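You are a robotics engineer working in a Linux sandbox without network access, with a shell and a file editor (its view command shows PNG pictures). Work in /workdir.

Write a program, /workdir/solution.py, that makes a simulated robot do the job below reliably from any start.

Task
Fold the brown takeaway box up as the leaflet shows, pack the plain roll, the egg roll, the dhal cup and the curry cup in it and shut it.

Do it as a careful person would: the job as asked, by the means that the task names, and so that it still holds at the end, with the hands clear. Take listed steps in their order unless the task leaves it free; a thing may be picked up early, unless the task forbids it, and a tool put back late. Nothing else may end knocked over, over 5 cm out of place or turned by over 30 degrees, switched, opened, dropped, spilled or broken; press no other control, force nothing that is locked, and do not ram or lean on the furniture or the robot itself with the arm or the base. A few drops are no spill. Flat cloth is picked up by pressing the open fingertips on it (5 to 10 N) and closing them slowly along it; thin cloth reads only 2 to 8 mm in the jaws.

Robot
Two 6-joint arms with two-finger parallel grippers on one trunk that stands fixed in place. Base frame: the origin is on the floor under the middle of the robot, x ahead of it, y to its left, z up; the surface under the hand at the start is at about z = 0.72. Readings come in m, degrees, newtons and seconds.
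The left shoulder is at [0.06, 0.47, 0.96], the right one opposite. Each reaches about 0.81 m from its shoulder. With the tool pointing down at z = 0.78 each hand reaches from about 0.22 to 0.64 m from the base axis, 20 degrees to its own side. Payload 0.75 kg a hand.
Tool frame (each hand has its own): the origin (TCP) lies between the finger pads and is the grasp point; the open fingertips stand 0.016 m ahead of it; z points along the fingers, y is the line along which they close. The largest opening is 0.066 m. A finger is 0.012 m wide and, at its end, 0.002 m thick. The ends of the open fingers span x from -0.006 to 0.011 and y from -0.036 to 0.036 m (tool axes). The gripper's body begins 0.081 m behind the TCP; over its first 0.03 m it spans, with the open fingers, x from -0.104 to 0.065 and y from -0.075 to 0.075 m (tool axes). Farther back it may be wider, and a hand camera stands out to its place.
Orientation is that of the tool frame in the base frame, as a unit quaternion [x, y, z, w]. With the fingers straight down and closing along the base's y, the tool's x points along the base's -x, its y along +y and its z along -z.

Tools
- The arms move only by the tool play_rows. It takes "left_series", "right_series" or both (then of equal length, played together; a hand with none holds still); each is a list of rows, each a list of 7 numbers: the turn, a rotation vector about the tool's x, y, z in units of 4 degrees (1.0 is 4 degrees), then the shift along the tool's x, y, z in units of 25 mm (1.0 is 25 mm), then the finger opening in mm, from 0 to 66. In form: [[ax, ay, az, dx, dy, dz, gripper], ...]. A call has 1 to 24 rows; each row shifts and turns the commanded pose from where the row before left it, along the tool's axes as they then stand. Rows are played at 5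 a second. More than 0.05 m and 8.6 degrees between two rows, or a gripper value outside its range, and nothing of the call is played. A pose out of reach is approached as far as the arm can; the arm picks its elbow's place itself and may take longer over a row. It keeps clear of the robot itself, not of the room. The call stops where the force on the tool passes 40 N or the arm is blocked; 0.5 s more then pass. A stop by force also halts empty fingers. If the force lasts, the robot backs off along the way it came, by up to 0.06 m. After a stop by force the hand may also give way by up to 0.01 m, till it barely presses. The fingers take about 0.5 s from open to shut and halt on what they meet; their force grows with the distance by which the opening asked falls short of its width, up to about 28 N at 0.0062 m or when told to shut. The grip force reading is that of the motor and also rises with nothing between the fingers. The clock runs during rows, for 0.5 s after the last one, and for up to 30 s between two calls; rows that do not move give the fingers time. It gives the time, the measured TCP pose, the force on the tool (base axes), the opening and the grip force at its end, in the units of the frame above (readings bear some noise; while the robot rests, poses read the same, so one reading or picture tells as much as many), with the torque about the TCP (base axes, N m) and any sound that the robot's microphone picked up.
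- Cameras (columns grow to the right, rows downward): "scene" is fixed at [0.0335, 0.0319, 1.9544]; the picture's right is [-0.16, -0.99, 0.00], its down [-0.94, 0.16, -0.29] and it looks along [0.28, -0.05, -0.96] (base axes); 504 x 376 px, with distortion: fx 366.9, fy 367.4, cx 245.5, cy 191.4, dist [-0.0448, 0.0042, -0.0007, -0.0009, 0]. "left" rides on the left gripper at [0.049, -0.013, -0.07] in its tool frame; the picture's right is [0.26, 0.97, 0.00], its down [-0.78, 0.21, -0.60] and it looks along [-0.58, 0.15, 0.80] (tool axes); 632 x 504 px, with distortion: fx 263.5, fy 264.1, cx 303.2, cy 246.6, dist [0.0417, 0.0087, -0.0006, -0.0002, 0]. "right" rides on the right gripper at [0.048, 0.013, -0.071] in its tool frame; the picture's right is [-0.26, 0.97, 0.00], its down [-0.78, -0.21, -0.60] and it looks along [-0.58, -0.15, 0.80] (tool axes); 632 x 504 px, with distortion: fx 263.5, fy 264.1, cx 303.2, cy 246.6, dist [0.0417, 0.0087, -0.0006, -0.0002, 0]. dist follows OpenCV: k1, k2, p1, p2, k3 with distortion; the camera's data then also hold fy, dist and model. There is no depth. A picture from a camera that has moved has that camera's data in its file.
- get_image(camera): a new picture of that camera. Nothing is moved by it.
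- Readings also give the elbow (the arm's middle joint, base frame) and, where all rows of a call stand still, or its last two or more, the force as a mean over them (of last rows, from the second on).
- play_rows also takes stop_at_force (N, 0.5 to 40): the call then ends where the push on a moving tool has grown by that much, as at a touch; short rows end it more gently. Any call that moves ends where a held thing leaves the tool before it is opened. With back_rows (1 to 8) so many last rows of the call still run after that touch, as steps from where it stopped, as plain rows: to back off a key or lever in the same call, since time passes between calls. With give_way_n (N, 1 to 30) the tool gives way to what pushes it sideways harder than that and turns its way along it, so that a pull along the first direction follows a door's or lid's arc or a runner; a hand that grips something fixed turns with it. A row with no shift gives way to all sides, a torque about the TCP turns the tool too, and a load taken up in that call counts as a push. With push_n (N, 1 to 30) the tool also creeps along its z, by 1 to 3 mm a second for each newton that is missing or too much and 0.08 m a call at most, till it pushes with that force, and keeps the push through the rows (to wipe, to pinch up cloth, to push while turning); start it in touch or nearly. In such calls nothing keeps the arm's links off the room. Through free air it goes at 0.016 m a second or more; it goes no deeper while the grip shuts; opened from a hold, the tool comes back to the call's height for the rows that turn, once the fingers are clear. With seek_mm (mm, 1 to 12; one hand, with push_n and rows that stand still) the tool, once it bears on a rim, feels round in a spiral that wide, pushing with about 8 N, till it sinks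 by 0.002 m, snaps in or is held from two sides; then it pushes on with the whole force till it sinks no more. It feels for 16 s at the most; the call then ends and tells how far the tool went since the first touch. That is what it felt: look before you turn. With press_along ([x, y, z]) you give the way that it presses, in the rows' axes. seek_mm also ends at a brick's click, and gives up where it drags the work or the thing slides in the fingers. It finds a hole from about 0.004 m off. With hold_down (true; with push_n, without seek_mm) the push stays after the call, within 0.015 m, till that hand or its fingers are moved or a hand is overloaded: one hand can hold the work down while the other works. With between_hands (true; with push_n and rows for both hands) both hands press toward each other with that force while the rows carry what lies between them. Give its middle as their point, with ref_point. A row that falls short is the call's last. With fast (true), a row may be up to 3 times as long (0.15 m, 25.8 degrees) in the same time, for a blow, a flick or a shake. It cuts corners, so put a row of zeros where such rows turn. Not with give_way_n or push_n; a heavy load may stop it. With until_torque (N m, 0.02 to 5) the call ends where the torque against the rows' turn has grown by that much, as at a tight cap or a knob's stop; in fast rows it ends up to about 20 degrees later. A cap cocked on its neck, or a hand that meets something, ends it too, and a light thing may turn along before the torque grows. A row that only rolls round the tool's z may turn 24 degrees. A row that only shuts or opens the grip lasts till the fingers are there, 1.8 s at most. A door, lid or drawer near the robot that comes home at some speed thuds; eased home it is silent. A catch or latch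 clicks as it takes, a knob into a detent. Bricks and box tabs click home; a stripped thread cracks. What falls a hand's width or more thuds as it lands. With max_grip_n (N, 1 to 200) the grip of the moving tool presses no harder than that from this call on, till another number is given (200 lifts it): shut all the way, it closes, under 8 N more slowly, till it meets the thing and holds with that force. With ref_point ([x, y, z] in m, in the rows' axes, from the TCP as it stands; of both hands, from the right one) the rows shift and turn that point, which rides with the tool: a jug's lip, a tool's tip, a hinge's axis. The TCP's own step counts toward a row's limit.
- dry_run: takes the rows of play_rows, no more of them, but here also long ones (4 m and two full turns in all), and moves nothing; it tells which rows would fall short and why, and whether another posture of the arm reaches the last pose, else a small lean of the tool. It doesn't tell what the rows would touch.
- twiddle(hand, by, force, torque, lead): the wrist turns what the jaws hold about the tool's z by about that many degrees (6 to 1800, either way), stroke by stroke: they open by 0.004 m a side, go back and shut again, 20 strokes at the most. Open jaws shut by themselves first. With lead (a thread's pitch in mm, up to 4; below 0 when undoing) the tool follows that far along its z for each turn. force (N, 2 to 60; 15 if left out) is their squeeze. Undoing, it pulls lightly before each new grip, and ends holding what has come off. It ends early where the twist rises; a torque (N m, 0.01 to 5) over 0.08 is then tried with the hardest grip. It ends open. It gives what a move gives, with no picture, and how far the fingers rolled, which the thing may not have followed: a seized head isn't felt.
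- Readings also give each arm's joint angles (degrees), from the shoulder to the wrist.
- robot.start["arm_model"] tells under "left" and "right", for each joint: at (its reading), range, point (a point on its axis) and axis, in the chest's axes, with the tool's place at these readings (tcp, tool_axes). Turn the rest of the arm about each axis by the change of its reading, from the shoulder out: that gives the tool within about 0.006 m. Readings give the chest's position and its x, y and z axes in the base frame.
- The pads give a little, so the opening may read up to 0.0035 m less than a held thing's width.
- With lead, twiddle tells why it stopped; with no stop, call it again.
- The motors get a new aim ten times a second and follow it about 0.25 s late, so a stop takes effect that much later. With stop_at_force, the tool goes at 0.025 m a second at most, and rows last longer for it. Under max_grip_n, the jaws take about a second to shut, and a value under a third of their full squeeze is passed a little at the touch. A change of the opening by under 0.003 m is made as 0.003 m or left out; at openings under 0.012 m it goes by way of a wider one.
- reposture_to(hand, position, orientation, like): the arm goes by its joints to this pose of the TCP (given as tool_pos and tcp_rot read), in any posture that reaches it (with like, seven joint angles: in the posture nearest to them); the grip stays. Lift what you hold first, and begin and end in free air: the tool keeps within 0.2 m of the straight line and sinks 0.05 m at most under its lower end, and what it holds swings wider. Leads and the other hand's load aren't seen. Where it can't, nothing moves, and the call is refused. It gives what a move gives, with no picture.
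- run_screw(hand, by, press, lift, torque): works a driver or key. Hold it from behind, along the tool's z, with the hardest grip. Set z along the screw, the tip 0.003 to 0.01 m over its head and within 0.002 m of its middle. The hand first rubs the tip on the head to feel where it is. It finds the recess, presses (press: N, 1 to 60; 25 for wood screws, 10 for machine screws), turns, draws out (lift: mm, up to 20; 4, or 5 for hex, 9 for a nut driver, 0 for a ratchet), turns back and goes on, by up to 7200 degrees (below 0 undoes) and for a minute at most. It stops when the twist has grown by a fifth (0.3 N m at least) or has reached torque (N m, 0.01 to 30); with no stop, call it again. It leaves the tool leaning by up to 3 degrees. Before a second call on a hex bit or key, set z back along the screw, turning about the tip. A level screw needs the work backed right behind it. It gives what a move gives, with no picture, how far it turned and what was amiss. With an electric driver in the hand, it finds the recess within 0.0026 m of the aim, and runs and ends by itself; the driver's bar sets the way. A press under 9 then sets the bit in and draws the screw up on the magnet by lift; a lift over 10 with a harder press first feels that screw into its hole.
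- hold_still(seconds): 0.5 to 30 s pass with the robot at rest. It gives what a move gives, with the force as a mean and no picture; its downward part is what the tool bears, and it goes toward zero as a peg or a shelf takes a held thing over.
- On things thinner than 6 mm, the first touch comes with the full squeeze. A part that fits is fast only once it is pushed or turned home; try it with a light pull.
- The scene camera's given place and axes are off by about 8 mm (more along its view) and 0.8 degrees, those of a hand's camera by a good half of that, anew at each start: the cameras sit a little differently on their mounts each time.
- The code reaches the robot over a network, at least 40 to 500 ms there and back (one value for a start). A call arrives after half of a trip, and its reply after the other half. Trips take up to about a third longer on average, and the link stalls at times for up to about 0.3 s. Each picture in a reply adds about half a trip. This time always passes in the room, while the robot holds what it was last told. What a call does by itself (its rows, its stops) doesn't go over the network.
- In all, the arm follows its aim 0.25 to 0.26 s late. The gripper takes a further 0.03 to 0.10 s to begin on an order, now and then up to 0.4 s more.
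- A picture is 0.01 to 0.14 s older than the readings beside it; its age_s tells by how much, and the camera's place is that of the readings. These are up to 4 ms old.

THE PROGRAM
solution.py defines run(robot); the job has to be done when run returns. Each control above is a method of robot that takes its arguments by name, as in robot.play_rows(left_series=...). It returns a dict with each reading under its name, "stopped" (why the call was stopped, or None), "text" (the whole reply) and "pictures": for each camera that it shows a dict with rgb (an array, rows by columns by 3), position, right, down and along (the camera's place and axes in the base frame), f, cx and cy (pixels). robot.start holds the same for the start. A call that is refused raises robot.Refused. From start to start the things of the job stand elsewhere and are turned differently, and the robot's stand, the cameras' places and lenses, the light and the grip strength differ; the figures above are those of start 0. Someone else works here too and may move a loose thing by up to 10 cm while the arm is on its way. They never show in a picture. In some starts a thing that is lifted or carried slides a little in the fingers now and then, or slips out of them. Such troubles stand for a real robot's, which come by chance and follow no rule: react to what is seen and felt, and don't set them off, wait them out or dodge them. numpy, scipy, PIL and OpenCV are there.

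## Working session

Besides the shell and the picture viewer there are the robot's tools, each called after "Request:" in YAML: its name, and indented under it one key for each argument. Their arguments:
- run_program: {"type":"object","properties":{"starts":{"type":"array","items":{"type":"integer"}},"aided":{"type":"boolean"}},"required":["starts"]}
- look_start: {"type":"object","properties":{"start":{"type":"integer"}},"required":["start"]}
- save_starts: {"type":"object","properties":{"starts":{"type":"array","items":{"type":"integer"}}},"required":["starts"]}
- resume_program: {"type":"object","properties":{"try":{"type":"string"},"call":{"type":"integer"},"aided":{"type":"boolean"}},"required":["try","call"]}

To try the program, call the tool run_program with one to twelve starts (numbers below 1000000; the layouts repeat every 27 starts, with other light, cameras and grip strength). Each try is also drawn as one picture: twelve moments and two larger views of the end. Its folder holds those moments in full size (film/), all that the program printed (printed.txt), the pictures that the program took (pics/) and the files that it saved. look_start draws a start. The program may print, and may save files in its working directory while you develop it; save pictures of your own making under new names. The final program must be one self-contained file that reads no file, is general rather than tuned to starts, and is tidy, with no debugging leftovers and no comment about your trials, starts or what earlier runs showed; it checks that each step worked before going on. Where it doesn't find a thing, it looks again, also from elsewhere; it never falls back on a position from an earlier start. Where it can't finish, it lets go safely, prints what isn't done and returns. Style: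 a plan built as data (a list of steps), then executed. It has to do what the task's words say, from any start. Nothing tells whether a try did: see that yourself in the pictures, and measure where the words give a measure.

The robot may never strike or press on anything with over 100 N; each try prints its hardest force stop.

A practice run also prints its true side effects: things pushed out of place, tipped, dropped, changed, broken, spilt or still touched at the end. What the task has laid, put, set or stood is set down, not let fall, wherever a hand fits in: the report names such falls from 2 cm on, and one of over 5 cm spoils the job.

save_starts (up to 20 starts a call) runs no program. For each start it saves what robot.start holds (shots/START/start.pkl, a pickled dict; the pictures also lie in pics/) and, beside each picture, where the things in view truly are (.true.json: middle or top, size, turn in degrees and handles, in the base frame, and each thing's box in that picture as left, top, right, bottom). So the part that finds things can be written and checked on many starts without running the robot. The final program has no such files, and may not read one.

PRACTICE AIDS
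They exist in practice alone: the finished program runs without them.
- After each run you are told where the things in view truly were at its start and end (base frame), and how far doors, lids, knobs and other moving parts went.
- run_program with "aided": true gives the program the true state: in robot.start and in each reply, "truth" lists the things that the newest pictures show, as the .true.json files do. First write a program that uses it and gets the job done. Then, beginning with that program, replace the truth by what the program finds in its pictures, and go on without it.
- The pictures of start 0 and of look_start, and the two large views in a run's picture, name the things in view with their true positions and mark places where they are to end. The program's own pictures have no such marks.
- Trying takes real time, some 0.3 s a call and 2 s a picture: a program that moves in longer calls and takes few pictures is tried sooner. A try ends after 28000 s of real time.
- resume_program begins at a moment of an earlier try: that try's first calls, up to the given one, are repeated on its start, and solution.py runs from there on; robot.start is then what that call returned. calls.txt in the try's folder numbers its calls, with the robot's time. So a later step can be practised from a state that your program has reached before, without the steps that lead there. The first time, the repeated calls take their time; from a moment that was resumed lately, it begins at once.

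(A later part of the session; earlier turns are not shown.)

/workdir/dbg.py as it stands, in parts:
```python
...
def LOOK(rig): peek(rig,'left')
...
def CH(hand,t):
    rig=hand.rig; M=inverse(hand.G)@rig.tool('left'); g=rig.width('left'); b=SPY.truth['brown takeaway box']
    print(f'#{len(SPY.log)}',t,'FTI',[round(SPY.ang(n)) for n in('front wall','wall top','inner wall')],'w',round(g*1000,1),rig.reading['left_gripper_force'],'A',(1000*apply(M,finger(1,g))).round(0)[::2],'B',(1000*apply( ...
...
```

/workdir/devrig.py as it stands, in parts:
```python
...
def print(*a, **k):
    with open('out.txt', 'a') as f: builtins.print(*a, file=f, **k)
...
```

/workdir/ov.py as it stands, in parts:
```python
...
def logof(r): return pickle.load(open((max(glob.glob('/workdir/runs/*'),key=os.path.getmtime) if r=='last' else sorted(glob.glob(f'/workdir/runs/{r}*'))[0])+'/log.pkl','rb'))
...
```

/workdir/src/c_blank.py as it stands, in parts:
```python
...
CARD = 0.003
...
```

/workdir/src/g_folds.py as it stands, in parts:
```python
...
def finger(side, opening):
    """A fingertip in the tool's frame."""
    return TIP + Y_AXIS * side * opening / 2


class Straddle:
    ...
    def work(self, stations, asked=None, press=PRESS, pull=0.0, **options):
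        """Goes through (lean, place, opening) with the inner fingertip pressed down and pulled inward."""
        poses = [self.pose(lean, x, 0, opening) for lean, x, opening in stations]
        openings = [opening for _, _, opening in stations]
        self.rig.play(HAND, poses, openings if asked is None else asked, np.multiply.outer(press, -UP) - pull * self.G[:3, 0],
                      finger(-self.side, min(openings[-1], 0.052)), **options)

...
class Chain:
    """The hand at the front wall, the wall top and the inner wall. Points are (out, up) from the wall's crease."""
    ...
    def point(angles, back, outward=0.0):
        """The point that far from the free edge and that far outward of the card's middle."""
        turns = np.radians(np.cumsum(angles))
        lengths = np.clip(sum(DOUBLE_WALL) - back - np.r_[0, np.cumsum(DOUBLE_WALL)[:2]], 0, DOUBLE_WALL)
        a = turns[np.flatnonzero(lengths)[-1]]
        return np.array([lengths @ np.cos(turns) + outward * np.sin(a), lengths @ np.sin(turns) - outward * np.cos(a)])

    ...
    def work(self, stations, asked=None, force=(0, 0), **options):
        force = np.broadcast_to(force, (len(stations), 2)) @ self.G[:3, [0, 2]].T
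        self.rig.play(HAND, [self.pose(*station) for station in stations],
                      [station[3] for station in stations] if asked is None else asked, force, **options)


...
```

```bash
cd /workdir; for f in devrig.py dbg.py t15.py mk.py res.py last.sh pics.py ov.py dev.py; do echo "#### $f"; cat $f; done; cat runs/048*/out.txt | tail -30
```

```text
#### devrig.py


import pickle, builtins, copy, traceback
def print(*a, **k):
    with open('out.txt', 'a') as f: builtins.print(*a, file=f, **k)
np.set_printoptions(precision=4, suppress=True, linewidth=200)
def true_box(truth):
    b = [t for t in truth if t['name'] == 'brown takeaway box'][0]
    return on_table(*b['centre'][:2], b['yaw'], 0.7215)
def short(n): return ''.join(w[0] for w in n.split()).upper() if n != 'lid' else 'lid'
class Spy:
    """Logs every call; keeps the newest truth of each thing."""
    def __init__(s, robot):
        s.r = robot; s.start = robot.start; s.log = []; s.truth = {}; s.fresh = set(); s.rig = None; s.tag = ''; s.shown = {}; s.take(robot.start)
    def take(s, r):
        s.fresh = set()
        for t in r.get('truth') or []: s.truth[t['name']] = t; s.fresh.add(t['name'])
    def __getattr__(s, name):
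        def call(**kw):
            if s.log and s.rig is not None and s.log[-1]['kind'] != 'old': s.log[-1]['state'] = s.state()
            r = getattr(s.r, name)(**kw); s.take(r)
            e = dict(kind=name, kw=kw, r={k: v for k, v in r.items() if k != 'pictures'}, tag=s.tag)
            if name == 'get_image':
                c = kw['camera']; e.update(kind='pic', cam=c, pic=r['pictures'][c], q=None if c == 'scene' else s.rig.joints(c), before=copy.deepcopy(s.rig.belief))
            else:
                extra = [l for l in r['text'].split('\n') if not l.startswith(('left_', 'right_', 'chest', 't:', 'stop', 'left joints', 'right joints'))]
                if extra or r['stopped']: print(f'   >> #{len(s.log) + 1}', r['stopped'], extra)
            s.log.append(e); return r
        return call
    def state(s):
        d = {k: v for k, v in vars(s.rig).items() if k not in ('robot', 'belief')}
        d['reading'] = {k: v for k, v in d['reading'].items() if k not in ('pictures', 'truth', 'arm_model')}
        return pickle.dumps((d, vars(s.rig.belief), s.truth))
    def save(s):
        if s.log and s.log[-1]['kind'] != 'old': s.log[-1]['state'] = s.state()
        for e in s.log:
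            if 'before' in e and not isinstance(e['before'], dict): e['before'] = vars(e['before'])
        pickle.dump(s.log, open('log.pkl', 'wb'))
    def ang(s, n): return s.truth.get('brown takeaway box ' + n, {}).get('now', np.nan)
    def box(s): return true_box(list(s.truth.values()))
    def tstate(s):
        out = ' '.join(f"{short(k[19:])}={t['now']:.0f}{'' if k in s.fresh else '?'}" for k, t in sorted(s.truth.items()) if 'now' in t and k.startswith('brown') and abs(t['now']) >= 0.5 and abs(t['now'] - s.shown.get(k, 0)) > 1.5)
        s.shown.update({k: t['now'] for k, t in s.truth.items() if 'now' in t and abs(t['now'] - s.shown.get(k, 0)) > 1.5})
        t = s.truth.get('brown takeaway box')
        return out + (f" box={t['centre'][0]*1000:.0f},{t['centre'][1]*1000:.0f},{t['yaw']:.0f}" + (f",t{t['tilt']}" if t['tilt'] else '') if t else '')
def begin(robot, cls=None):
    global SPY
    SPY = spy = Spy(robot)
    if 'RESUME' in globals():
        d, b, truth = pickle.loads(RESUME); spy.truth = {**truth, **spy.truth}
        rig = (cls or Rig).__new__(cls or Rig); vars(rig).update(d); rig.robot = spy; vars(rig).setdefault('sag', {h: np.radians([0, 0.4, -0.3, 0, 0, 0]) for h in HANDS}); rig.belief = Belief(); vars(rig.belief).update(b)
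        spy.log = [dict(kind='old')] * RESUME_AT
    else:
        rig = (cls or Rig)(spy); rig.find_mounts()
    spy.rig = rig
    return rig
def say(rig, h, tag='', G=None):
    Bi = inverse(rig.belief.box() if G is None else G); M = Bi @ rig.tool(h); A = Bi @ rig.aimed(h)
    print(f'#{len(SPY.log)}', tag, h[0], 'aim', (apply(A, TIP) * 1000).round(0), 'err', ((apply(M, TIP) - apply(A, TIP)) * 1000).round(1), np.degrees(turn_vector(M[:3, :3] @ A[:3, :3].T)).round(1), 'F', (Bi[:3, :3] @ rig.reading[h + '_force']).round(0), 'w', round(1000 * rig.width(h), 1), rig.reading[h + '_gripper_force'], SPY.tstate())
def see(rig, cam, tag=''):
    SPY.tag = tag; m = rig.look(cam); w = rig.belief
    print(f'#{len(SPY.log)} look', cam, tag, 'm %.2f' % m, w.x[BOX][:2].round(4), np.degrees(w.x[BOX][5]).round(1), ' '.join(f'{short(k)}={v:.0f}({SPY.ang(k):.0f})' for k, v in w.angles().items() if abs(v - SPY.ang(k)) > 2), '| TRUE', SPY.tstate())
def run(robot):
    rig = begin(robot)
    try: test(rig)
    except Exception: print(traceback.format_exc())
    SPY.save()
def cheat(rig, doubt=1.5):
    """Sets the fold angles from the truth."""
    for n in CREASES:
        if 'brown takeaway box ' + n in SPY.fresh: rig.belief.expect(n, SPY.ang(n), doubt)
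def peek(rig, cam, tag='', shift=0.004):
    cheat(rig); t = SPY.truth['brown takeaway box']; w = rig.belief
    if np.hypot(*(w.x[BOX][:2] - t['centre'][:2])) > 0.006 or abs(np.degrees(w.x[BOX][5]) - t['yaw']) > 2.5: w.place_box(SPY.box(), 0.003, 1.0)
    else: w.unsettle(shift, 1.5)
    see(rig, cam, tag)
#### dbg.py
def DBG(hand,name,t):
    rig=hand.rig; h='left'; w=rig.belief; G=hand.G; s=hand.side
    M=inverse(G)@rig.tool(h); g=rig.width(h)
    a=SPY.ang(name) if name not in('wall top','front wall') else (SPY.ang('front wall'),SPY.ang('wall top'),SPY.ang('inner wall'))
    print(f'#{len(SPY.log)}',t,'ang',a,'w',round(g*1000,1),rig.reading['left_gripper_force'],'A',(1000*apply(M,finger(-s,g))).round(1),'B',(1000*apply(M,finger(s,g))).round(1),'Fxz',(G[:3,:3].T@rig.reading['left_force']).round(0)[::2])
def LOOK(rig): peek(rig,'left')
def flap(rig,name,goal=89):
    h='left'; w=rig.belief; width,shift=FLAPS[name]
    hand=Straddle(rig,hinge(rig,name)@frame(p=Y_AXIS*shift)); s=hand.side; print(name,'side',s)
    rig.travel(h,hand.pose(0,-0.008,0.06,OPEN),OPEN,0.09); LOOK(rig)
    target=None
    for k in range(9):
        a=flap_angle(rig,name)
        if a>goal-3: break
        if a<2: stroke(rig,name,13,s)
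        elif a<24: stroke(rig,name,55,s)
        elif a<55: draw(rig,name,118,s,4)
        else:
            target=goal/KEPT+LOST-3 if target is None else target+(goal-a)/KEPT
            draw(rig,name,target,s,6)
        LOOK(rig)
def ear(rig,name):
    for k in range(5):
        a=rig.belief.angles()[name]
        if a>66: break
        draw_ear(rig,name,min(132,a+88),6 if a>35 else 2)
def CH(hand,t):
    rig=hand.rig; M=inverse(hand.G)@rig.tool('left'); g=rig.width('left'); b=SPY.truth['brown takeaway box']
    print(f'#{len(SPY.log)}',t,'FTI',[round(SPY.ang(n)) for n in('front wall','wall top','inner wall')],'w',round(g*1000,1),rig.reading['left_gripper_force'],'A',(1000*apply(M,finger(1,g))).round(0)[::2],'B',(1000*apply(M,finger(-1,g))).round(0)[::2],'F',(hand.G[:3,:3].T@rig.reading['left_force']).round(0)[::2],SPY.tstate())
def CR(hand,t):
    rig=hand.rig; M=inverse(hand.G)@rig.tool('right'); A=inverse(hand.G)@rig.aimed('right')
    print(f'#{len(SPY.log)}',t,'FTI',[round(SPY.ang(n)) for n in('front wall','wall top','inner wall')],'R',(1000*apply(M,TIP)).round(0),'aim',(1000*apply(A,TIP)).round(0),'F',(hand.G[:3,:3].T@rig.reading['right_force']).round(0)[::2],SPY.tstate())
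#### t15.py
def test(rig):
    roll_over(rig)
#### mk.py
import glob,sys
def source(extra=()):
    return ''.join(open(f).read() for f in sorted(glob.glob('/workdir/src/[a-y]_*.py'))+list(extra))
if __name__=='__main__':
    open('/workdir/solution.py','w').write(source(sys.argv[1:]))
#### res.py
"""res.py runprefix n -> writes r_state.py holding the logged state"""
import sys,glob,pickle
d=sorted(glob.glob(f'/workdir/runs/{sys.argv[1]}*'))[0]; n=int(sys.argv[2])
log=pickle.load(open(d+'/log.pkl','rb'))
open('/workdir/r_state.py','w').write('RESUME=%r\nRESUME_AT=%d\n'%(log[n-1]['state'],n)); print(d)
#### last.sh
#!/bin/bash
d=$(ls -dt /workdir/runs/* | head -1); echo $d; tr -s ' ' < $d/out.txt | sed 's/\[ /[/g' | tail -n ${1:-200}; tail -5 $d/printed.txt
#### pics.py
"""pics.py run_dir cols scale n1 n2 ... : montage of logged pictures (rotated upright), optional crop via CROP env"""
import sys,os,glob,pickle,cv2,numpy as np
d=sys.argv[1]
if d=='last': d=max(glob.glob('/workdir/runs/*'),key=os.path.getmtime)
elif not os.path.exists(d): d=sorted(glob.glob(f'/workdir/runs/{d}*'))[0]
log=pickle.load(open(d+'/log.pkl','rb')); cols=int(sys.argv[2]); sc=float(sys.argv[3])
ns=[int(a) for a in sys.argv[4:]] or [k+1 for k,e in enumerate(log) if e['kind']=='pic']
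ims=[]
for n in ns:
    e=log[n-1]; im=e['pic']['rgb'][:,:,::-1]
    if 'CROP' in os.environ: x0,y0,x1,y1=map(int,os.environ['CROP'].split(',')); im=im[y0:y1,x0:x1]
    if e['cam']!='scene': im=cv2.rotate(im,cv2.ROTATE_180)
    im=cv2.resize(np.ascontiguousarray(im),None,fx=sc,fy=sc,interpolation=cv2.INTER_CUBIC if sc>1 else cv2.INTER_AREA)
    cv2.putText(im,f"{n} {e['cam'][0]} {e['tag']}",(3,14),0,0.5,(0,255,255),1); ims.append(im)
h=max(i.shape[0] for i in ims); w=max(i.shape[1] for i in ims); M=np.zeros((-(-len(ims)//cols)*h,cols*w,3),np.uint8)
for k,i in enumerate(ims): M[k//cols*h:k//cols*h+i.shape[0],k%cols*w:k%cols*w+i.shape[1]]=i
cv2.imwrite('/workdir/v/a.png',M)
#### ov.py
"""ov.py run n [fit] : overlay of the model on a logged picture -> v/a.png"""
import sys,glob,os
from dev import *
def logof(r): return pickle.load(open((max(glob.glob('/workdir/runs/*'),key=os.path.getmtime) if r=='last' else sorted(glob.glob(f'/workdir/runs/{r}*'))[0])+'/log.pkl','rb'))
def belief_of(e):
    w=Belief(); vars(w).update(pickle.loads(pickle.dumps(e['before']))); return w
def overlay(w,cam,p,q,sc=2,width=None):
    im=cv2.resize(p.rgb[:,:,::-1].astype(np.uint8),None,fx=sc,fy=sc,interpolation=cv2.INTER_CUBIC)
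    V=inverse(w.eye(cam,p,q))@w.box(); fr=panel_frames(w.angles())
    for n,o in OUTLINES.items():
        for a,b in zip(o,np.roll(o,-1,0)):
            P=apply(V@fr[n],np.linspace(a,b,12)+UP*CARD/2); P=P[P[:,2]>0.02]
            if len(P)>1: cv2.polylines(im,[np.round((p.project(P)+.5)*sc*8).astype(np.int32)],False,(0,255,0),1,cv2.LINE_AA,3)
    if width is not None:
        for u in p.project(apply(inverse(w.mounts[cam]),finger_edges(width)[0])): cv2.circle(im,tuple(np.round((u+.5)*sc).astype(int)),2,(0,0,255),-1)
    return im
if __name__=='__main__':
    log=logof(sys.argv[1]); e=log[int(sys.argv[2])-1]; w=belief_of(e); p=Picture(e['pic']); cam=e['cam']
    if len(sys.argv)>3: w.unsettle(0.003,1); print(w.see_box(cam,p,e['q']),w.x[BOX])
    sc=float(os.environ.get('SC',2)); g=e['r'].get(cam+'_width')
    im=overlay(w,cam,p,e['q'],sc,g)
    if g: print([ (1000*apply(inverse(w.box())@w.tool(cam,e['q']),finger(s,g))).round(1) for s in (-1,1)])
    if 'CROP' in os.environ: x0,y0,x1,y1=(int(int(v)*sc) for v in os.environ['CROP'].split(',')); im=im[y0:y1,x0:x1]
    cv2.imwrite('v/a.png',im if cam=='scene' else cv2.rotate(im,cv2.ROTATE_180))
#### dev.py
import json, cv2, numpy as np, pickle
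from scipy.spatial.transform import Rotation as Rot
np.set_printoptions(precision=4, suppress=True, linewidth=170)
def loadpic(path):
    d=json.load(open(path.replace('.png','.json')))
    d={k:(np.array(v,float) if isinstance(v,list) else v) for k,v in d.items()}
    d['rgb']=cv2.imread(path)[:,:,::-1].copy()
    return d
def camT(p):
    T=np.eye(4); R=np.c_[p['right'],p['down'],p['along']]
    u,_,vt=np.linalg.svd(R); T[:3,:3]=u@vt; T[:3,3]=p['position']; return T
def Kof(p): return np.array([[p['f'],0,p['cx']],[0,p['fy'],p['cy']],[0,0,1.]])
def proj(p,P,T=None):
    T=camT(p) if T is None else T
    Q=(np.asarray(P,float)-T[:3,3])@T[:3,:3]
    x,y=Q[...,0]/Q[...,2],Q[...,1]/Q[...,2]; k1,k2,p1,p2,k3=p['dist']; r2=x*x+y*y
    s=1+k1*r2+k2*r2*r2
    return np.stack([p['f']*(x*s+2*p1*x*y+p2*(r2+2*x*x))+p['cx'],p['fy']*(y*s+p1*(r2+2*y*y)+2*p2*x*y)+p['cy']],-1)
def truth(i):
    th={}
    for c in ['scene','left','right']:
        for t in json.load(open(f'/workdir/shots/{i}/pics/000_{c}.true.json'))['things']: th[t['name']]=t
    return th
def boxT(i):
    b=truth(i)['brown takeaway box']; T=np.eye(4); T[:3,:3]=Rot.from_euler('z',b['yaw'],degrees=True).as_matrix(); T[:3,3]=[*b['centre'][:2],0.72]; return T
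import mk; exec(mk.source())
def pic_of(path): return Picture(loadpic(path))
def start(i): return pickle.load(open(f'/workdir/shots/{i}/start.pkl','rb'))
chosen [ 0.024   0.7669 -0.6414]
#188 look left  m 0.97 [0.4197 0.1943] -1.5 LLW=2(0) | TRUE FW=38 LBE=84 LFE=89 LS=83 RBE=84 RFE=85 RS=85 box=422,196,-1
#190 look right  m 0.60 [0.4195 0.1943] -1.6 LLW=2(0) | TRUE  box=422,196,-1
#192 look right  m 0.91 [0.4236 0.1962] -0.9 LLW=3(0) | TRUE  box=422,196,-1
#193 pinned FTI [38, 1, 1] w 0.0 25.7 A [-91.   2.] B [-91.   2.] F [ 2. 30.]  box=422,196,-1
#195 ready FTI [38, 1, 1] R [84. -3. 40.] aim [84. -2. 40.] F [5. 3.]  box=422,196,-1
#196 [90.  0.  0.] FTI [90, 4, 3] R [ 2. -6. 90.] aim [ 5. -0. 91.] F [9. 3.] FW=90 IW=3 RFE=90 WT=4 box=422,196,-1
#197 [90. 45.  0.] FTI [91, 38, 13] R [-25.  -8.  80.] aim [-23.  -0.  83.] F [10.  8.] IW=13 LFE=100 RFE=105 WT=38 box=422,196,-1
#198 [90. 90.  6.] FTI [91, 62, 30] R [-43.  -3.  61.] aim [-38.  -0.  55.] F [ 3. 11.] IW=30 LFE=104 LS=85 RFE=104 WT=62 box=422,196,-1
#199 unpinned FTI [91, 62, 32] w 0.0 26.1 A [-91.  71.] B [-91.  71.] F [-0. -4.] IW=32 box=422,196,-1
#199 holding FTI [91, 62, 32] R [-44.  -4.  60.] aim [-38.  -0.  55.] F [ 3. 10.]  box=422,196,-1
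#202 taken FTI [91, 60, 43] w 29.4 0.1 A [-30.  53.] B [-8. 72.] F [1. 6.] IW=43 WT=60 box=422,196,-1
#204 right away FTI [91, 61, 42] R [ 79. -85. 224.] aim [ 77. -87. 227.] F [-5. -1.] LS=87 box=422,196,-1
#205 righted FTI [90, 67, 43] w 56.6 0.4 A [-39.  46.] B [17. 41.] F [-6.  5.] LFE=94 RFE=93 RS=87 WT=67 box=421,196,-1
#206 down FTI [88, 88, 49] w 26.2 4.3 A [-25.  37.] B [ 1. 35.] F [7. 1.] FW=88 IW=49 LFE=90 LS=89 RFE=90 RS=89 WT=88 box=419,200,-2
#207 in FTI [89, 97, 63] w 16.1 18.4 A [-14.  34.] B [ 2. 34.] F [-9. 17.] IW=63 WT=97 box=421,198,-1
#208 deep FTI [89, 97, 63] w 16.6 19.9 A [-7. 34.] B [ 9. 34.] F [-9. 34.]  box=427,191,0
#209 squeezed FTI [89, 96, 64] w 16.3 32.3 A [-7. 33.] B [ 9. 33.] F [-11.  33.]  box=427,191,0
#210 open FTI [89, 96, 59] w 31.1 0.8 A [-18.  10.] B [14. 10.] F [2. 2.] IW=59 box=427,187,-1
#212 look left  m 0.28 [0.4212 0.1827] -0.2 LLW=3(0) | TRUE BW=-2 IW=52 WT=89 box=423,184,-1,t2
```

```bash
cd /workdir
cat > t16.py <<'EOF'
def test(rig):
    hand = Chain(rig, 0.03)
    CH(hand, 'start')
    def spot(slope, lever):
        top = np.interp(slope, [20, 50, 90], [67, 80, 88])
        return hand.point((90, top, 90 + slope - top), 0.05 - lever, CARD / 2)
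    for part in ((22, 27, 32, 38, 44), (50, 56, 62), (66, 70, 70), (74, 78, 78), (82, 86, 90, 90)):
        st = [(np.interp(s, [30, 60], [-4, 0]), spot(s, 0.038), 1, -spot(s, 0.038)[0] + np.interp(s, [20, 27, 38], [0.018, 0.012, 0.0005])) for s in part]
        hand.work(st, force=np.outer(np.interp(part, [25, 45, 62], [8, 5, 0]), (0, -1)), max_grip_n=200); CH(hand, part[-1])
    hand.work(st[-1:] * 4, 0); CH(hand, 'squeezed')
    hand.work(st[-1:] * 4, 0, force=(0, -15)); CH(hand, 'pressed')
    hand.work([(*st[-1][:3], 0.02)] * 3); CH(hand, 'open')
    hand.work([(0, (-0.01, 0.02), 0, 0.06)] * 3); CH(hand, 'open')
    hand.work([(0, (-0.01, height), 0, 0.066) for height in (0.03, 0.045, 0.06, 0.08, 0.1)])
    LOOK(rig)
EOF
python3 res.py 048 205; python3 mk.py devrig.py r_state.py dbg.py t16.py
```

```text
/workdir/runs/048_start17
```

Request:
resume_program:
  try: "runs/048_start17"
  call: 205
  aided: true

```text
start 17: the program ran to its end; ended at 447 s after 13 calls; force stops 0; side effects: none; picture: runs/049_start17/film.png
truly, at the start (base frame, m): brown takeaway box middle [0.417, 0.207, 0.721], turned -3.0 degrees; plain roll middle [0.489, -0.044, 0.733], turned -88.0 degrees; brown takeaway box inside top [0.417, 0.209, 0.723], turned -3.0 degrees; egg roll middle [0.553, -0.154, 0.733], turned -91.0 degrees; dhal cup middle [0.33, -0.102, 0.734], turned 67.0 degrees; curry cup middle [0.422, -0.109, 0.734], turned -92.0 degrees; brown takeaway box front wall middle [0.413, 0.099, 0.721], turned to -0.0 degrees (shut 90.0, open 0.0); brown takeaway box wall top middle [0.411, 0.069, 0.721], turned to -0.0 degrees (shut 90.0, open 0.0); brown takeaway box left side middle [0.294, 0.213, 0.721], turned to -0.0 degrees (shut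 90.0, open 0.0); brown takeaway box left front ear middle [0.29, 0.105, 0.721], turned to -0.0 degrees (shut 90.0, open 0.0); brown takeaway box inner wall middle [0.41, 0.04, 0.721], turned to -0.0 degrees (shut 90.0, open 0.0); brown takeaway box back wall middle [0.422, 0.316, 0.721], turned to -0.0 degrees (shut 90.0, open 0.0); brown takeaway box right side middle [0.54, 0.202, 0.721], turned to 0.0 degrees (shut 90.0, open 0.0); brown takeaway box right front ear middle [0.536, 0.095, 0.721], turned to -0.0 degrees (shut 90.0, open 0.0); brown takeaway box left back ear middle [0.299, 0.32, 0.721], turned to 0.0 degrees (shut 90.0, open 0.0); brown takeaway box right back ear middle [0.545, 0.31, 0.721], turned to 0.0 degrees (shut 90.0, open 0.0)
truly, at the end (base frame, m): brown takeaway box middle [0.424, 0.208, 0.722], turned 1.0 degrees; plain roll middle [0.489, -0.044, 0.733], turned -88.0 degrees; brown takeaway box inside top [0.424, 0.21, 0.723], turned 1.0 degrees; egg roll middle [0.553, -0.154, 0.733], turned -91.0 degrees; dhal cup middle [0.33, -0.102, 0.734], turned 67.0 degrees; curry cup middle [0.422, -0.109, 0.734], turned -92.0 degrees; brown takeaway box inner wall middle [0.425, 0.119, 0.783], turned to 46.4 degrees (shut 90.0, open 0.0); brown takeaway box wall top middle [0.425, 0.095, 0.767], turned to 52.5 degrees (shut 90.0, open 0.0); brown takeaway box front wall middle [0.425, 0.11, 0.743], turned to 52.0 degrees (shut 90.0, open 0.0); brown takeaway box right side middle [0.52, 0.209, 0.748], turned to 90.0 degrees (shut 90.0, open 0.0); brown takeaway box left side middle [0.327, 0.207, 0.748], turned to 89.1 degrees (shut 90.0, open 0.0); brown takeaway box right back ear middle [0.49, 0.291, 0.748], turned to 83.2 degrees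 (shut 90.0, open 0.0); brown takeaway box left back ear middle [0.355, 0.289, 0.748], turned to 83.5 degrees (shut 90.0, open 0.0); brown takeaway box back wall middle [0.423, 0.317, 0.722], turned to -0.0 degrees (shut 90.0, open 0.0); leaflet middle [0.77, 0.097, 0.841], turned -92.0 degrees; brown takeaway box lid middle [0.422, 0.42, 0.721], turned to 0.0 degrees (shut 90.0, open 0.0)
truly, parts that move: brown takeaway box front wall turns from 90 (shut) to 0 (open) degrees: -0 at the start, -0 to 91.4 on the way, 52 at the end; brown takeaway box wall top turns from 90 (shut) to 0 (open) degrees: -0 at the start, -0 to 97 on the way, 52.5 at the end; brown takeaway box left side turns from 90 (shut) to 0 (open) degrees: -0 at the start, -0 to 90 on the way, 89.1 at the end; brown takeaway box left front ear turns from 90 (shut) to 0 (open) degrees: -0 at the start, -0 to 103.5 on the way, 89.1 at the end; brown takeaway box inner wall turns from 90 (shut) to 0 (open) degrees: -0 at the start, -0 to 86.6 on the way, 46.4 at the end; brown takeaway box back wall turns from 90 (shut) to 0 (open) degrees: -0 at the start, -0.1 to 0.9 on the way, -0 at the end; brown takeaway box right side turns from 90 (shut) to 0 (open) degrees: 0 at the start, 0 to 90 on the way, 90 at the end; brown takeaway box right front ear turns from 90 (shut) to 0 (open) degrees: -0 at the start, -0 to 105.3 on the way, 87.3 at the end
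```

```bash
cd /workdir; ./last.sh
```

```text
/workdir/runs/049_start17
#205 start FTI [90, 67, 43] w 56.6 0.4 A [-39. 46.] B [17. 41.] F [-6. 5.] FW=90 IW=43 LBE=84 LFE=94 LS=87 RBE=84 RFE=93 RS=87 WT=67 box=421,196,-1
#206 44 FTI [88, 90, 50] w 34.0 3.1 A [-35. 27.] B [-1. 26.] F [1. 4.] FW=88 IW=50 LFE=90 LS=90 RFE=90 RS=90 WT=90 box=421,202,-1
 >> #207 stopped in row 3 (left hand): the held thing left the tool; the commanded pose is now the measured one []
#208 62 FTI [89, 97, 59] w 24.8 2.1 A [-25. 21.] B [-1. 22.] F [2. 5.] IW=59 WT=97 box=422,202,-1
 >> #209 stopped in row 3 (left hand): the held thing left the tool; the commanded pose is now the measured one []
#210 70 FTI [89, 92, 70] w 19.8 26.3 A [-22. 21.] B [-3. 21.] F [-6. 4.] IW=70 WT=92 box=422,202,0
#211 78 FTI [89, 91, 72] w 19.6 19.1 A [-20. 21.] B [0. 21.] F [-7. 6.] box=423,200,0
#212 90 FTI [89, 85, 81] w 17.7 27.4 A [-17. 21.] B [1. 21.] F [-7. 9.] IW=81 WT=85 box=424,199,0
#213 squeezed FTI [89, 84, 82] w 17.5 27.2 A [-17. 21.] B [1. 21.] F [-7. 9.] box=424,199,0
#214 pressed FTI [89, 82, 84] w 17.0 25.8 A [-17. 21.] B [0. 21.] F [-4. 23.] IW=84 WT=82 box=424,199,0
#215 open FTI [89, 81, 87] w 20.0 10.8 A [-9. 12.] B [11. 12.] F [-3. 1.] IW=87 WT=81 box=422,189,-1,t1
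#216 open FTI [56, 53, 46] w 60.3 0.3 A [-40. 19.] B [21. 19.] F [7. -4.] FW=56 IW=46 RFE=88 WT=53 box=424,206,0
#218 look left m 0.89 [0.4246 0.2065] 0.5 LLW=3(0) | TRUE FW=52 box=424,208,1
```

```bash
cd /workdir; cat > /tmp/q.py <<'EOF'
import sys; sys.path.insert(0,'/workdir')
from ov import *
for r in sys.argv[1:]:
  log=logof(r)
  for n,e in enumerate(log,1):
    if e['kind'] in('old','pic') or n<205: continue
    t={x['name'][19:]:x for x in e['r'].get('truth',[])}
    try: a=np.array([t[k]['now'] for k in('front wall','wall top','inner wall')])
    except KeyError: print(n,'--'); continue
    c=np.radians(np.cumsum(a)); z=np.sin(c)@[53.3,6.7,52.5]-1.5*abs(np.cos(c[2])); u=np.cos(c)@[53.3,6.7,52.5]
    print(r,n,a,round(a.sum(),1),'tab z %.2f u %.1f'%(z,u),e['r']['left_gripper_force'],e['r'].get('sound'),[k for k in e['r'] if 'sound' in k or 'hear' in k])
print(t['inner wall'],t['wall top'],t['front wall'])
EOF
python3 /tmp/q.py 048 049; python3 -c "
import json
for t in json.load(open('/workdir/shots/17/pics/000_scene.true.json'))['things']:
    if 'wall' in t['name'] or t['name'].endswith('box') or 'inside' in t['name']: print(t)
"
```

```text
048 205 [90.5 66.7 42.7] 199.9 tab z 36.61 u -56.0 0.4 None []
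048 206 [88.4 88.1 49.3] 225.8 tab z 15.00 u -41.8 4.3 None []
048 207 [88.9 96.7 63.2] 248.8 tab z 3.15 u -24.6 18.4 None []
048 208 [88.9 96.7 63.3] 248.9 tab z 3.12 u -24.5 19.9 None []
048 209 [88.9 96.4 63.7] 249.0 tab z 3.12 u -24.5 32.3 None []
048 210 [88.7 96.1 59.3] 244.1 tab z 4.84 u -28.4 0.8 None []
048 211 [87.8 88.8 52.5] 229.1 tab z 12.99 u -39.0 5.3 None []
049 206 [87.9 89.9 49.7] 227.5 tab z 13.80 u -40.2 3.1 None []
049 207 [88.7 96.8 57. ] 242.5 tab z 5.38 u -29.7 2.6 None []
049 208 [88.8 97.  59. ] 244.8 tab z 4.47 u -27.9 2.1 None []
049 209 [88.9 92.1 69.5] 250.5 tab z 3.18 u -23.2 26.8 None []
049 210 [88.9 91.6 70.3] 250.8 tab z 3.16 u -22.9 26.3 None []
049 211 [88.9 90.6 71.8] 251.3 tab z 3.14 u -22.5 19.1 None []
049 212 [88.8 84.6 80.7] 254.1 tab z 3.16 u -19.9 27.4 None []
049 213 [88.8 84.  81.6] 254.4 tab z 3.16 u -19.6 27.2 None []
049 214 [88.8 82.5 83.8] 255.1 tab z 3.18 u -19.0 25.8 None []
049 215 [88.8 80.6 86.6] 256.0 tab z 3.22 u -18.2 10.8 None []
049 216 [56.4 52.6 46.5] 155.5 tab z 71.14 u -20.5 0.3 None []
049 217 [52.  52.5 46.4] 150.9 tab z 72.71 u -14.7 0.0 None []
{'name': 'brown takeaway box inner wall', 'centre': [0.425, 0.119, 0.783], 'handles': [[0.425, 0.134, 0.791]], 'moves': 'turns', 'axis': [-1.0, -0.01, 0.0], 'pivot': [0.425, 0.096, 0.77], 'now': 46.4, 'shut_open': [90.0, 0.0]} {'name': 'brown takeaway box wall top', 'centre': [0.425, 0.095, 0.767], 'moves': 'turns', 'axis': [-1.0, -0.01, 0.0], 'pivot': [0.425, 0.094, 0.763], 'now': 52.5, 'shut_open': [90.0, 0.0]} {'name': 'brown takeaway box front wall', 'centre': [0.425, 0.11, 0.743], 'moves': 'turns', 'axis': [-1.0, -0.01, 0.0], 'pivot': [0.425, 0.127, 0.721], 'now': 52.0, 'shut_open': [90.0, 0.0]}
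{'name': 'brown takeaway box', 'centre': [0.417, 0.207, 0.721], 'size': [0.193, 0.163, 0.003], 'yaw': -3.0, 'tilt': 0, 'foot_top_z': [0.72, 0.723], 'box': [188, 174, 251, 238]}
{'name': 'brown takeaway box inside', 'top': [0.417, 0.209, 0.723], 'size': [0.166, 0.126], 'yaw': -3.0}
{'name': 'brown takeaway box front wall', 'centre': [0.413, 0.099, 0.721], 'moves': 'turns', 'axis': [-1.0, 0.04, 0.0], 'pivot': [0.414, 0.126, 0.721], 'now': -0.0, 'shut_open': [90.0, 0.0], 'box': [246, 174, 272, 240]}
{'name': 'brown takeaway box wall top', 'centre': [0.411, 0.069, 0.721], 'moves': 'turns', 'axis': [-1.0, 0.04, 0.0], 'pivot': [0.411, 0.073, 0.721], 'now': -0.0, 'shut_open': [90.0, 0.0], 'box': [266, 175, 273, 238]}
{'name': 'brown takeaway box inner wall', 'centre': [0.41, 0.04, 0.721], 'handles': [[0.409, 0.022, 0.721]], 'moves': 'turns', 'axis': [-1.0, 0.04, 0.0], 'pivot': [0.411, 0.066, 0.721], 'now': -0.0, 'shut_open': [90.0, 0.0], 'box': [268, 175, 292, 239]}
{'name': 'brown takeaway box back wall', 'centre': [0.422, 0.316, 0.721], 'moves': 'turns', 'axis': [1.0, -0.04, 0.0], 'pivot': [0.421, 0.289, 0.721], 'now': -0.0, 'shut_open': [90.0, 0.0], 'box': [169, 165, 193, 232]}
```

```bash
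cd /workdir
cat > t16.py <<'EOF'
def test(rig):
    hand = Chain(rig, 0.03)
    CH(hand, 'start')
    def st(z, g, lean=0): return (lean, (0.0015, z), -1, g)
    hand.work([(-3, (-0.045, 0.043), 1, 0.054), (-2, (-0.05, 0.039), 1, 0.052), (-1, (-0.052, 0.035), 1, 0.052)], force=(0, -6), max_grip_n=200); CH(hand, 'at edge')
    hand.work([st(z, 0.052) for z in (0.031, 0.027, 0.023, 0.02)], force=(0, -4)); CH(hand, 'off edge')
    hand.work([st(z, g) for z, g in ((0.016, 0.048), (0.012, 0.044), (0.009, 0.04))]); CH(hand, '40')
    hand.work([st(0.008, g) for g in (0.036, 0.032, 0.028)]); CH(hand, '28')
    hand.work([st(0.008, g) for g in (0.024, 0.02, 0.016)]); CH(hand, '16')
    hand.work([st(0.008, 0.012)] * 2 + [st(0.008, 0.0097)] * 3, [0.012, 0.008, 0, 0, 0]); CH(hand, 'squeezed')
    hand.work([st(z, 0.0097) for z in (0.005, 0.002, 0.002, 0.002)], 0, force=(0, -24)); CH(hand, 'pressed')
    hand.work([st(0.003, 0.0097)] * 3, 0.014); CH(hand, 'open')
    hand.work([st(0.003, 0.0097)] * 3, 0.03); CH(hand, 'open')
    hand.work([(0, (-0.01, 0.02), 0, 0.06)] * 3); CH(hand, 'open')
    hand.work([(0, (-0.01, height), 0, 0.066) for height in (0.03, 0.045, 0.06, 0.08, 0.1)])
    LOOK(rig)
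EOF
python3 res.py 048 205; python3 mk.py devrig.py r_state.py dbg.py t16.py
```

```text
/workdir/runs/048_start17
```

Request:
resume_program:
  try: "runs/048_start17"
  call: 205
  aided: true

```text
start 17: the program ran to its end; ended at 447 s after 13 calls; force stops 0; side effects: order box is still touched; order box inner is still touched; picture: runs/050_start17/film.png
truly, at the start (base frame, m): brown takeaway box middle [0.417, 0.207, 0.721], turned -3.0 degrees; plain roll middle [0.489, -0.044, 0.733], turned -88.0 degrees; brown takeaway box inside top [0.417, 0.209, 0.723], turned -3.0 degrees; egg roll middle [0.553, -0.154, 0.733], turned -91.0 degrees; dhal cup middle [0.33, -0.102, 0.734], turned 67.0 degrees; curry cup middle [0.422, -0.109, 0.734], turned -92.0 degrees; brown takeaway box front wall middle [0.413, 0.099, 0.721], turned to -0.0 degrees (shut 90.0, open 0.0); brown takeaway box wall top middle [0.411, 0.069, 0.721], turned to -0.0 degrees (shut 90.0, open 0.0); brown takeaway box left side middle [0.294, 0.213, 0.721], turned to -0.0 degrees (shut 90.0, open 0.0); brown takeaway box left front ear middle [0.29, 0.105, 0.721], turned to -0.0 degrees (shut 90.0, open 0.0); brown takeaway box inner wall middle [0.41, 0.04, 0.721], turned to -0.0 degrees (shut 90.0, open 0.0); brown takeaway box back wall middle [0.422, 0.316, 0.721], turned to -0.0 degrees (shut 90.0, open 0.0); brown takeaway box right side middle [0.54, 0.202, 0.721], turned to 0.0 degrees (shut 90.0, open 0.0); brown takeaway box right front ear middle [0.536, 0.095, 0.721], turned to -0.0 degrees (shut 90.0, open 0.0); brown takeaway box left back ear middle [0.299, 0.32, 0.721], turned to 0.0 degrees (shut 90.0, open 0.0); brown takeaway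 box right back ear middle [0.545, 0.31, 0.721], turned to 0.0 degrees (shut 90.0, open 0.0)
truly, at the end (base frame, m): brown takeaway box middle [0.424, 0.221, 0.818], turned 0.0 degrees; plain roll middle [0.489, -0.044, 0.733], turned -88.0 degrees; brown takeaway box inside top [0.424, 0.223, 0.819], turned 0.0 degrees; egg roll middle [0.553, -0.154, 0.733], turned -91.0 degrees; dhal cup middle [0.33, -0.102, 0.734], turned 67.0 degrees; curry cup middle [0.422, -0.109, 0.734], turned -92.0 degrees; brown takeaway box front wall middle [0.423, 0.139, 0.844], turned to 89.7 degrees (shut 90.0, open 0.0); brown takeaway box inner wall middle [0.423, 0.152, 0.851], turned to 124.1 degrees (shut 90.0, open 0.0); brown takeaway box wall top middle [0.424, 0.141, 0.873], turned to 36.1 degrees (shut 90.0, open 0.0); brown takeaway box right side middle [0.521, 0.22, 0.844], turned to 88.6 degrees (shut 90.0, open 0.0); brown takeaway box left side middle [0.327, 0.221, 0.845], turned to 88.6 degrees (shut 90.0, open 0.0); brown takeaway box right back ear middle [0.492, 0.302, 0.845], turned to 83.2 degrees (shut 90.0, open 0.0); brown takeaway box left back ear middle [0.356, 0.303, 0.846], turned to 83.4 degrees (shut 90.0, open 0.0); brown takeaway box back wall middle [0.424, 0.329, 0.817], turned to -1.6 degrees (shut 90.0, open 0.0); brown takeaway box lid middle [0.425, 0.432, 0.814], turned to -0.5 degrees (shut 90.0, open 0.0); leaflet middle [0.77, 0.097, 0.841], turned -92.0 degrees
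truly, parts that move: brown takeaway box front wall turns from 90 (shut) to 0 (open) degrees: -0 at the start, -0 to 90.6 on the way, 89.7 at the end; brown takeaway box wall top turns from 90 (shut) to 0 (open) degrees: -0 at the start, -0 to 78.3 on the way, 36.1 at the end; brown takeaway box left side turns from 90 (shut) to 0 (open) degrees: -0 at the start, -0 to 88.6 on the way, 88.6 at the end; brown takeaway box left front ear turns from 90 (shut) to 0 (open) degrees: -0 at the start, -0 to -0 on the way, -0 at the end; brown takeaway box inner wall turns from 90 (shut) to 0 (open) degrees: -0 at the start, -0 to 125.5 on the way, 124.1 at the end; brown takeaway box back wall turns from 90 (shut) to 0 (open) degrees: -0 at the start, -2.5 to -0 on the way, -1.6 at the end; brown takeaway box right side turns from 90 (shut) to 0 (open) degrees: 0 at the start, 0 to 88.6 on the way, 88.6 at the end; brown takeaway box right front ear turns from 90 (shut) to 0 (open) degrees: -0 at the start, -0 to -0 on the way, -0 at the end
```

```bash
cd /workdir; ./last.sh
```

```text
/workdir/runs/050_start17
#205 start FTI [90, 67, 43] w 56.6 0.4 A [-39. 46.] B [17. 41.] F [-6. 5.] FW=90 IW=43 LBE=84 LFE=94? LS=87 RBE=84 RFE=93? RS=87 WT=67 box=421,196,-1
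#206 at edge FTI [91, 74, 43] w 53.6 0.7 A [-50. 35.] B [4. 34.] F [7. 2.] WT=74 box=421,196,-1
#207 off edge FTI [90, 78, 47] w 50.4 0.9 A [-48. 18.] B [2. 18.] F [1. 5.] IW=47 WT=78 box=423,199,-1
 >> #208 stopped in row 3 (left hand): the held thing left the tool; the commanded pose is now the measured one []
#209 40 FTI [87, 73, 69] w 40.3 1.8 A [-37. 9.] B [4. 9.] F [-1. 2.] FW=87 IW=69 WT=73 box=426,197,-1
#210 28 FTI [88, 55, 101] w 27.6 27.4 A [-26. 8.] B [1. 8.] F [-6. 1.] BW=-2 IW=101 lid=-2 WT=55 box=424,200,-1,t3
#211 16 FTI [90, 38, 121] w 23.7 27.3 A [-19. 8.] B [5. 8.] F [-7. 1.] FW=90 IW=121 WT=38 box=424,195,-1,t4
#212 squeezed FTI [90, 37, 122] w 23.5 27.0 A [-16. 8.] B [7. 8.] F [-4. 2.] box=424,193,-1,t4
#213 pressed FTI [90, 35, 125] w 22.8 30.5 A [-16. 3.] B [7. 3.] F [-6. 27.] IW=125 WT=35 box=423,193,-1
#214 open FTI [90, 35, 126] w 22.8 30.9 A [-16. 2.] B [7. 2.] F [4. -1.] box=424,192,0
#215 open FTI [90, 36, 124] w 29.7 0.0 A [-17. 4.] B [12. 4.] F [-2. -2.] box=423,195,0
#216 open FTI [90, 36, 124] w 59.8 0.1 A [-42. 18.] B [18. 18.] F [5. -4.] BW=-2 box=422,218,0
#218 look left m 0.00 [0.424 0.221] 0.0 RFE=85(93) LFE=89(94) LLW=3(0) | TRUE LS=89 box=424,221,0
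```

```bash
cd /workdir; python3 pics.py last 1 1.3; ls runs/050_start17/film
```

```text
00_428s.png
01_428s.png
02_428s.png
03_428s.png
04_428s.png
05_428s.png
06_447s.png
07_447s.png
08_447s.png
09_447s.png
10_447s.png
11_447s.png
```

View /workdir/v/a.png

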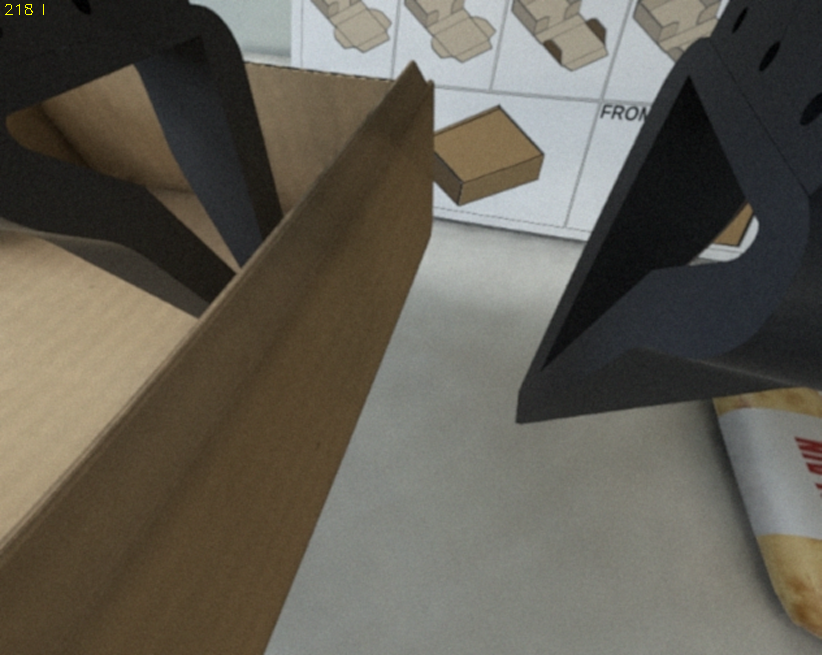

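```bash
cd /workdir
cat > t16.py <<'EOF'
def test(rig):
    hand = Chain(rig, 0.03)
    CH(hand, 'start')
    def st(g, z, lean=0): return (lean, (0.001, z / 1000), -1, g / 1000)
    hand.work([(-3, (-0.044, 0.044), 1, 0.053), (-2, (-0.048, 0.042), 1, 0.051), st(51, 41), st(51, 41)], force=(0, -6), max_grip_n=200); CH(hand, 'near edge')
    hand.work([st(48, 36.5), st(45, 33), st(41.5, 30), st(38, 27.5)], force=(0, -4)); CH(hand, '38')
    hand.work([st(34.5, 25.5), st(31, 24), st(28, 23)], force=(0, -2)); CH(hand, '28')
    hand.work([st(24.5, 22), st(21, 21), st(18, 20.6)]); CH(hand, '18')
    hand.work([st(14, 20), st(11, 20)] + [st(9.7, 20)] * 3, [0.013, 0.008, 0, 0, 0]); CH(hand, 'squeezed')
    hand.work([st(9.7, z) for z in (17, 14, 11, 11)], 0, force=(0, -22)); CH(hand, 'pressed')
    hand.work([st(9.7, 11)] * 3, 0.014); CH(hand, 'open')
    hand.work([st(9.7, 11)] * 3, 0.03); CH(hand, 'open')
    hand.work([(0, (-0.01, 0.02), 0, 0.06)] * 3); CH(hand, 'open')
    hand.work([(0, (-0.01, height), 0, 0.066) for height in (0.03, 0.045, 0.06, 0.08, 0.1)])
    LOOK(rig)
EOF
python3 res.py 048 205; python3 mk.py devrig.py r_state.py dbg.py t16.py
```

```text
/workdir/runs/048_start17
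```

Request:
resume_program:
  try: "runs/048_start17"
  call: 205
  aided: true

```text
start 17: the program ran to its end; ended at 446 s after 12 calls; force stops 0; side effects: none; picture: runs/051_start17/film.png
truly, at the start (base frame, m): brown takeaway box middle [0.417, 0.207, 0.721], turned -3.0 degrees; plain roll middle [0.489, -0.044, 0.733], turned -88.0 degrees; brown takeaway box inside top [0.417, 0.209, 0.723], turned -3.0 degrees; egg roll middle [0.553, -0.154, 0.733], turned -91.0 degrees; dhal cup middle [0.33, -0.102, 0.734], turned 67.0 degrees; curry cup middle [0.422, -0.109, 0.734], turned -92.0 degrees; brown takeaway box front wall middle [0.413, 0.099, 0.721], turned to -0.0 degrees (shut 90.0, open 0.0); brown takeaway box wall top middle [0.411, 0.069, 0.721], turned to -0.0 degrees (shut 90.0, open 0.0); brown takeaway box left side middle [0.294, 0.213, 0.721], turned to -0.0 degrees (shut 90.0, open 0.0); brown takeaway box left front ear middle [0.29, 0.105, 0.721], turned to -0.0 degrees (shut 90.0, open 0.0); brown takeaway box inner wall middle [0.41, 0.04, 0.721], turned to -0.0 degrees (shut 90.0, open 0.0); brown takeaway box back wall middle [0.422, 0.316, 0.721], turned to -0.0 degrees (shut 90.0, open 0.0); brown takeaway box right side middle [0.54, 0.202, 0.721], turned to 0.0 degrees (shut 90.0, open 0.0); brown takeaway box right front ear middle [0.536, 0.095, 0.721], turned to -0.0 degrees (shut 90.0, open 0.0); brown takeaway box left back ear middle [0.299, 0.32, 0.721], turned to 0.0 degrees (shut 90.0, open 0.0); brown takeaway box right back ear middle [0.545, 0.31, 0.721], turned to 0.0 degrees (shut 90.0, open 0.0)
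truly, at the end (base frame, m): brown takeaway box middle [0.421, 0.21, 0.722], turned 0.0 degrees; plain roll middle [0.489, -0.044, 0.733], turned -88.0 degrees; brown takeaway box inside top [0.421, 0.211, 0.723], turned 0.0 degrees; egg roll middle [0.553, -0.154, 0.733], turned -91.0 degrees; dhal cup middle [0.33, -0.102, 0.734], turned 67.0 degrees; curry cup middle [0.422, -0.109, 0.734], turned -92.0 degrees; brown takeaway box inner wall middle [0.42, 0.118, 0.786], turned to 37.0 degrees (shut 90.0, open 0.0); brown takeaway box wall top middle [0.42, 0.097, 0.767], turned to 53.7 degrees (shut 90.0, open 0.0); brown takeaway box front wall middle [0.42, 0.112, 0.743], turned to 52.0 degrees (shut 90.0, open 0.0); brown takeaway box right side middle [0.517, 0.209, 0.748], turned to 90.0 degrees (shut 90.0, open 0.0); brown takeaway box left side middle [0.324, 0.21, 0.748], turned to 89.1 degrees (shut 90.0, open 0.0); brown takeaway box right back ear middle [0.489, 0.291, 0.748], turned to 83.2 degrees (shut 90.0, open 0.0); brown takeaway box left back ear middle [0.354, 0.292, 0.748], turned to 83.5 degrees (shut 90.0, open 0.0); brown takeaway box back wall middle [0.422, 0.318, 0.722], turned to -0.0 degrees (shut 90.0, open 0.0); leaflet middle [0.77, 0.097, 0.841], turned -92.0 degrees; brown takeaway box lid middle [0.422, 0.421, 0.721], turned to 0.0 degrees (shut 90.0, open 0.0)
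truly, parts that move: brown takeaway box front wall turns from 90 (shut) to 0 (open) degrees: -0 at the start, -0 to 90.6 on the way, 52 at the end; brown takeaway box wall top turns from 90 (shut) to 0 (open) degrees: -0 at the start, -0 to 96.7 on the way, 53.7 at the end; brown takeaway box left side turns from 90 (shut) to 0 (open) degrees: -0 at the start, -0 to 90 on the way, 89.1 at the end; brown takeaway box left front ear turns from 90 (shut) to 0 (open) degrees: -0 at the start, -0 to -0 on the way, -0 at the end; brown takeaway box inner wall turns from 90 (shut) to 0 (open) degrees: -0 at the start, -0 to 69.6 on the way, 37 at the end; brown takeaway box back wall turns from 90 (shut) to 0 (open) degrees: -0 at the start, -0 to -0 on the way, -0 at the end; brown takeaway box right side turns from 90 (shut) to 0 (open) degrees: 0 at the start, 0 to 90 on the way, 90 at the end; brown takeaway box right front ear turns from 90 (shut) to 0 (open) degrees: -0 at the start, -0 to -0 on the way, -0 at the end
```

```bash
cd /workdir; ./last.sh
```

```text
/workdir/runs/051_start17
#205 start FTI [90, 67, 43] w 56.6 0.4 A [-39. 46.] B [17. 41.] F [-6. 5.] FW=90 IW=43 LBE=84 LFE=94? LS=87 RBE=84 RFE=93? RS=87 WT=67 box=421,196,-1
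#206 near edge FTI [91, 72, 42] w 52.7 0.4 A [-50. 38.] B [3. 38.] F [6. 0.] WT=72 box=421,197,-1
#207 38 FTI [90, 90, 46] w 38.0 0.9 A [-38. 26.] B [0. 26.] F [-5. 6.] IW=46 LS=89 RS=89 WT=90 box=422,200,-1
 >> #208 stopped in row 3 (left hand): the held thing left the tool; the commanded pose is now the measured one []
#209 28 FTI [89, 97, 53] w 27.1 4.5 A [-25. 24.] B [3. 24.] F [0. 3.] IW=53 WT=97 box=422,198,-1
#210 18 FTI [89, 96, 64] w 20.0 14.1 A [-19. 24.] B [1. 24.] F [-7. 5.] FW=89 IW=64 box=421,200,0
#211 squeezed FTI [89, 94, 67] w 19.1 30.4 A [-18. 25.] B [1. 25.] F [-8. 6.] IW=67 WT=94 box=422,199,0
#212 pressed FTI [89, 93, 69] w 18.6 29.6 A [-17. 25.] B [1. 25.] F [-12. 36.] IW=69 box=422,198,0
#213 open FTI [89, 92, 70] w 18.9 28.6 A [-15. 25.] B [4. 25.] F [-7. 15.] WT=92 box=424,196,0
#214 open FTI [89, 92, 61] w 29.9 0.8 A [-19. 17.] B [11. 18.] F [-2. 4.] IW=61 box=424,189,0
#215 open FTI [56, 54, 37] w 60.0 0.4 A [-40. 20.] B [20. 20.] F [7. -3.] FW=56 IW=37 WT=54 box=421,207,0
#217 look left m 0.97 [0.4213 0.2083] -0.5 RFE=85(93) LFE=89(94) LLW=3(0) | TRUE FW=52 box=421,210,0
```

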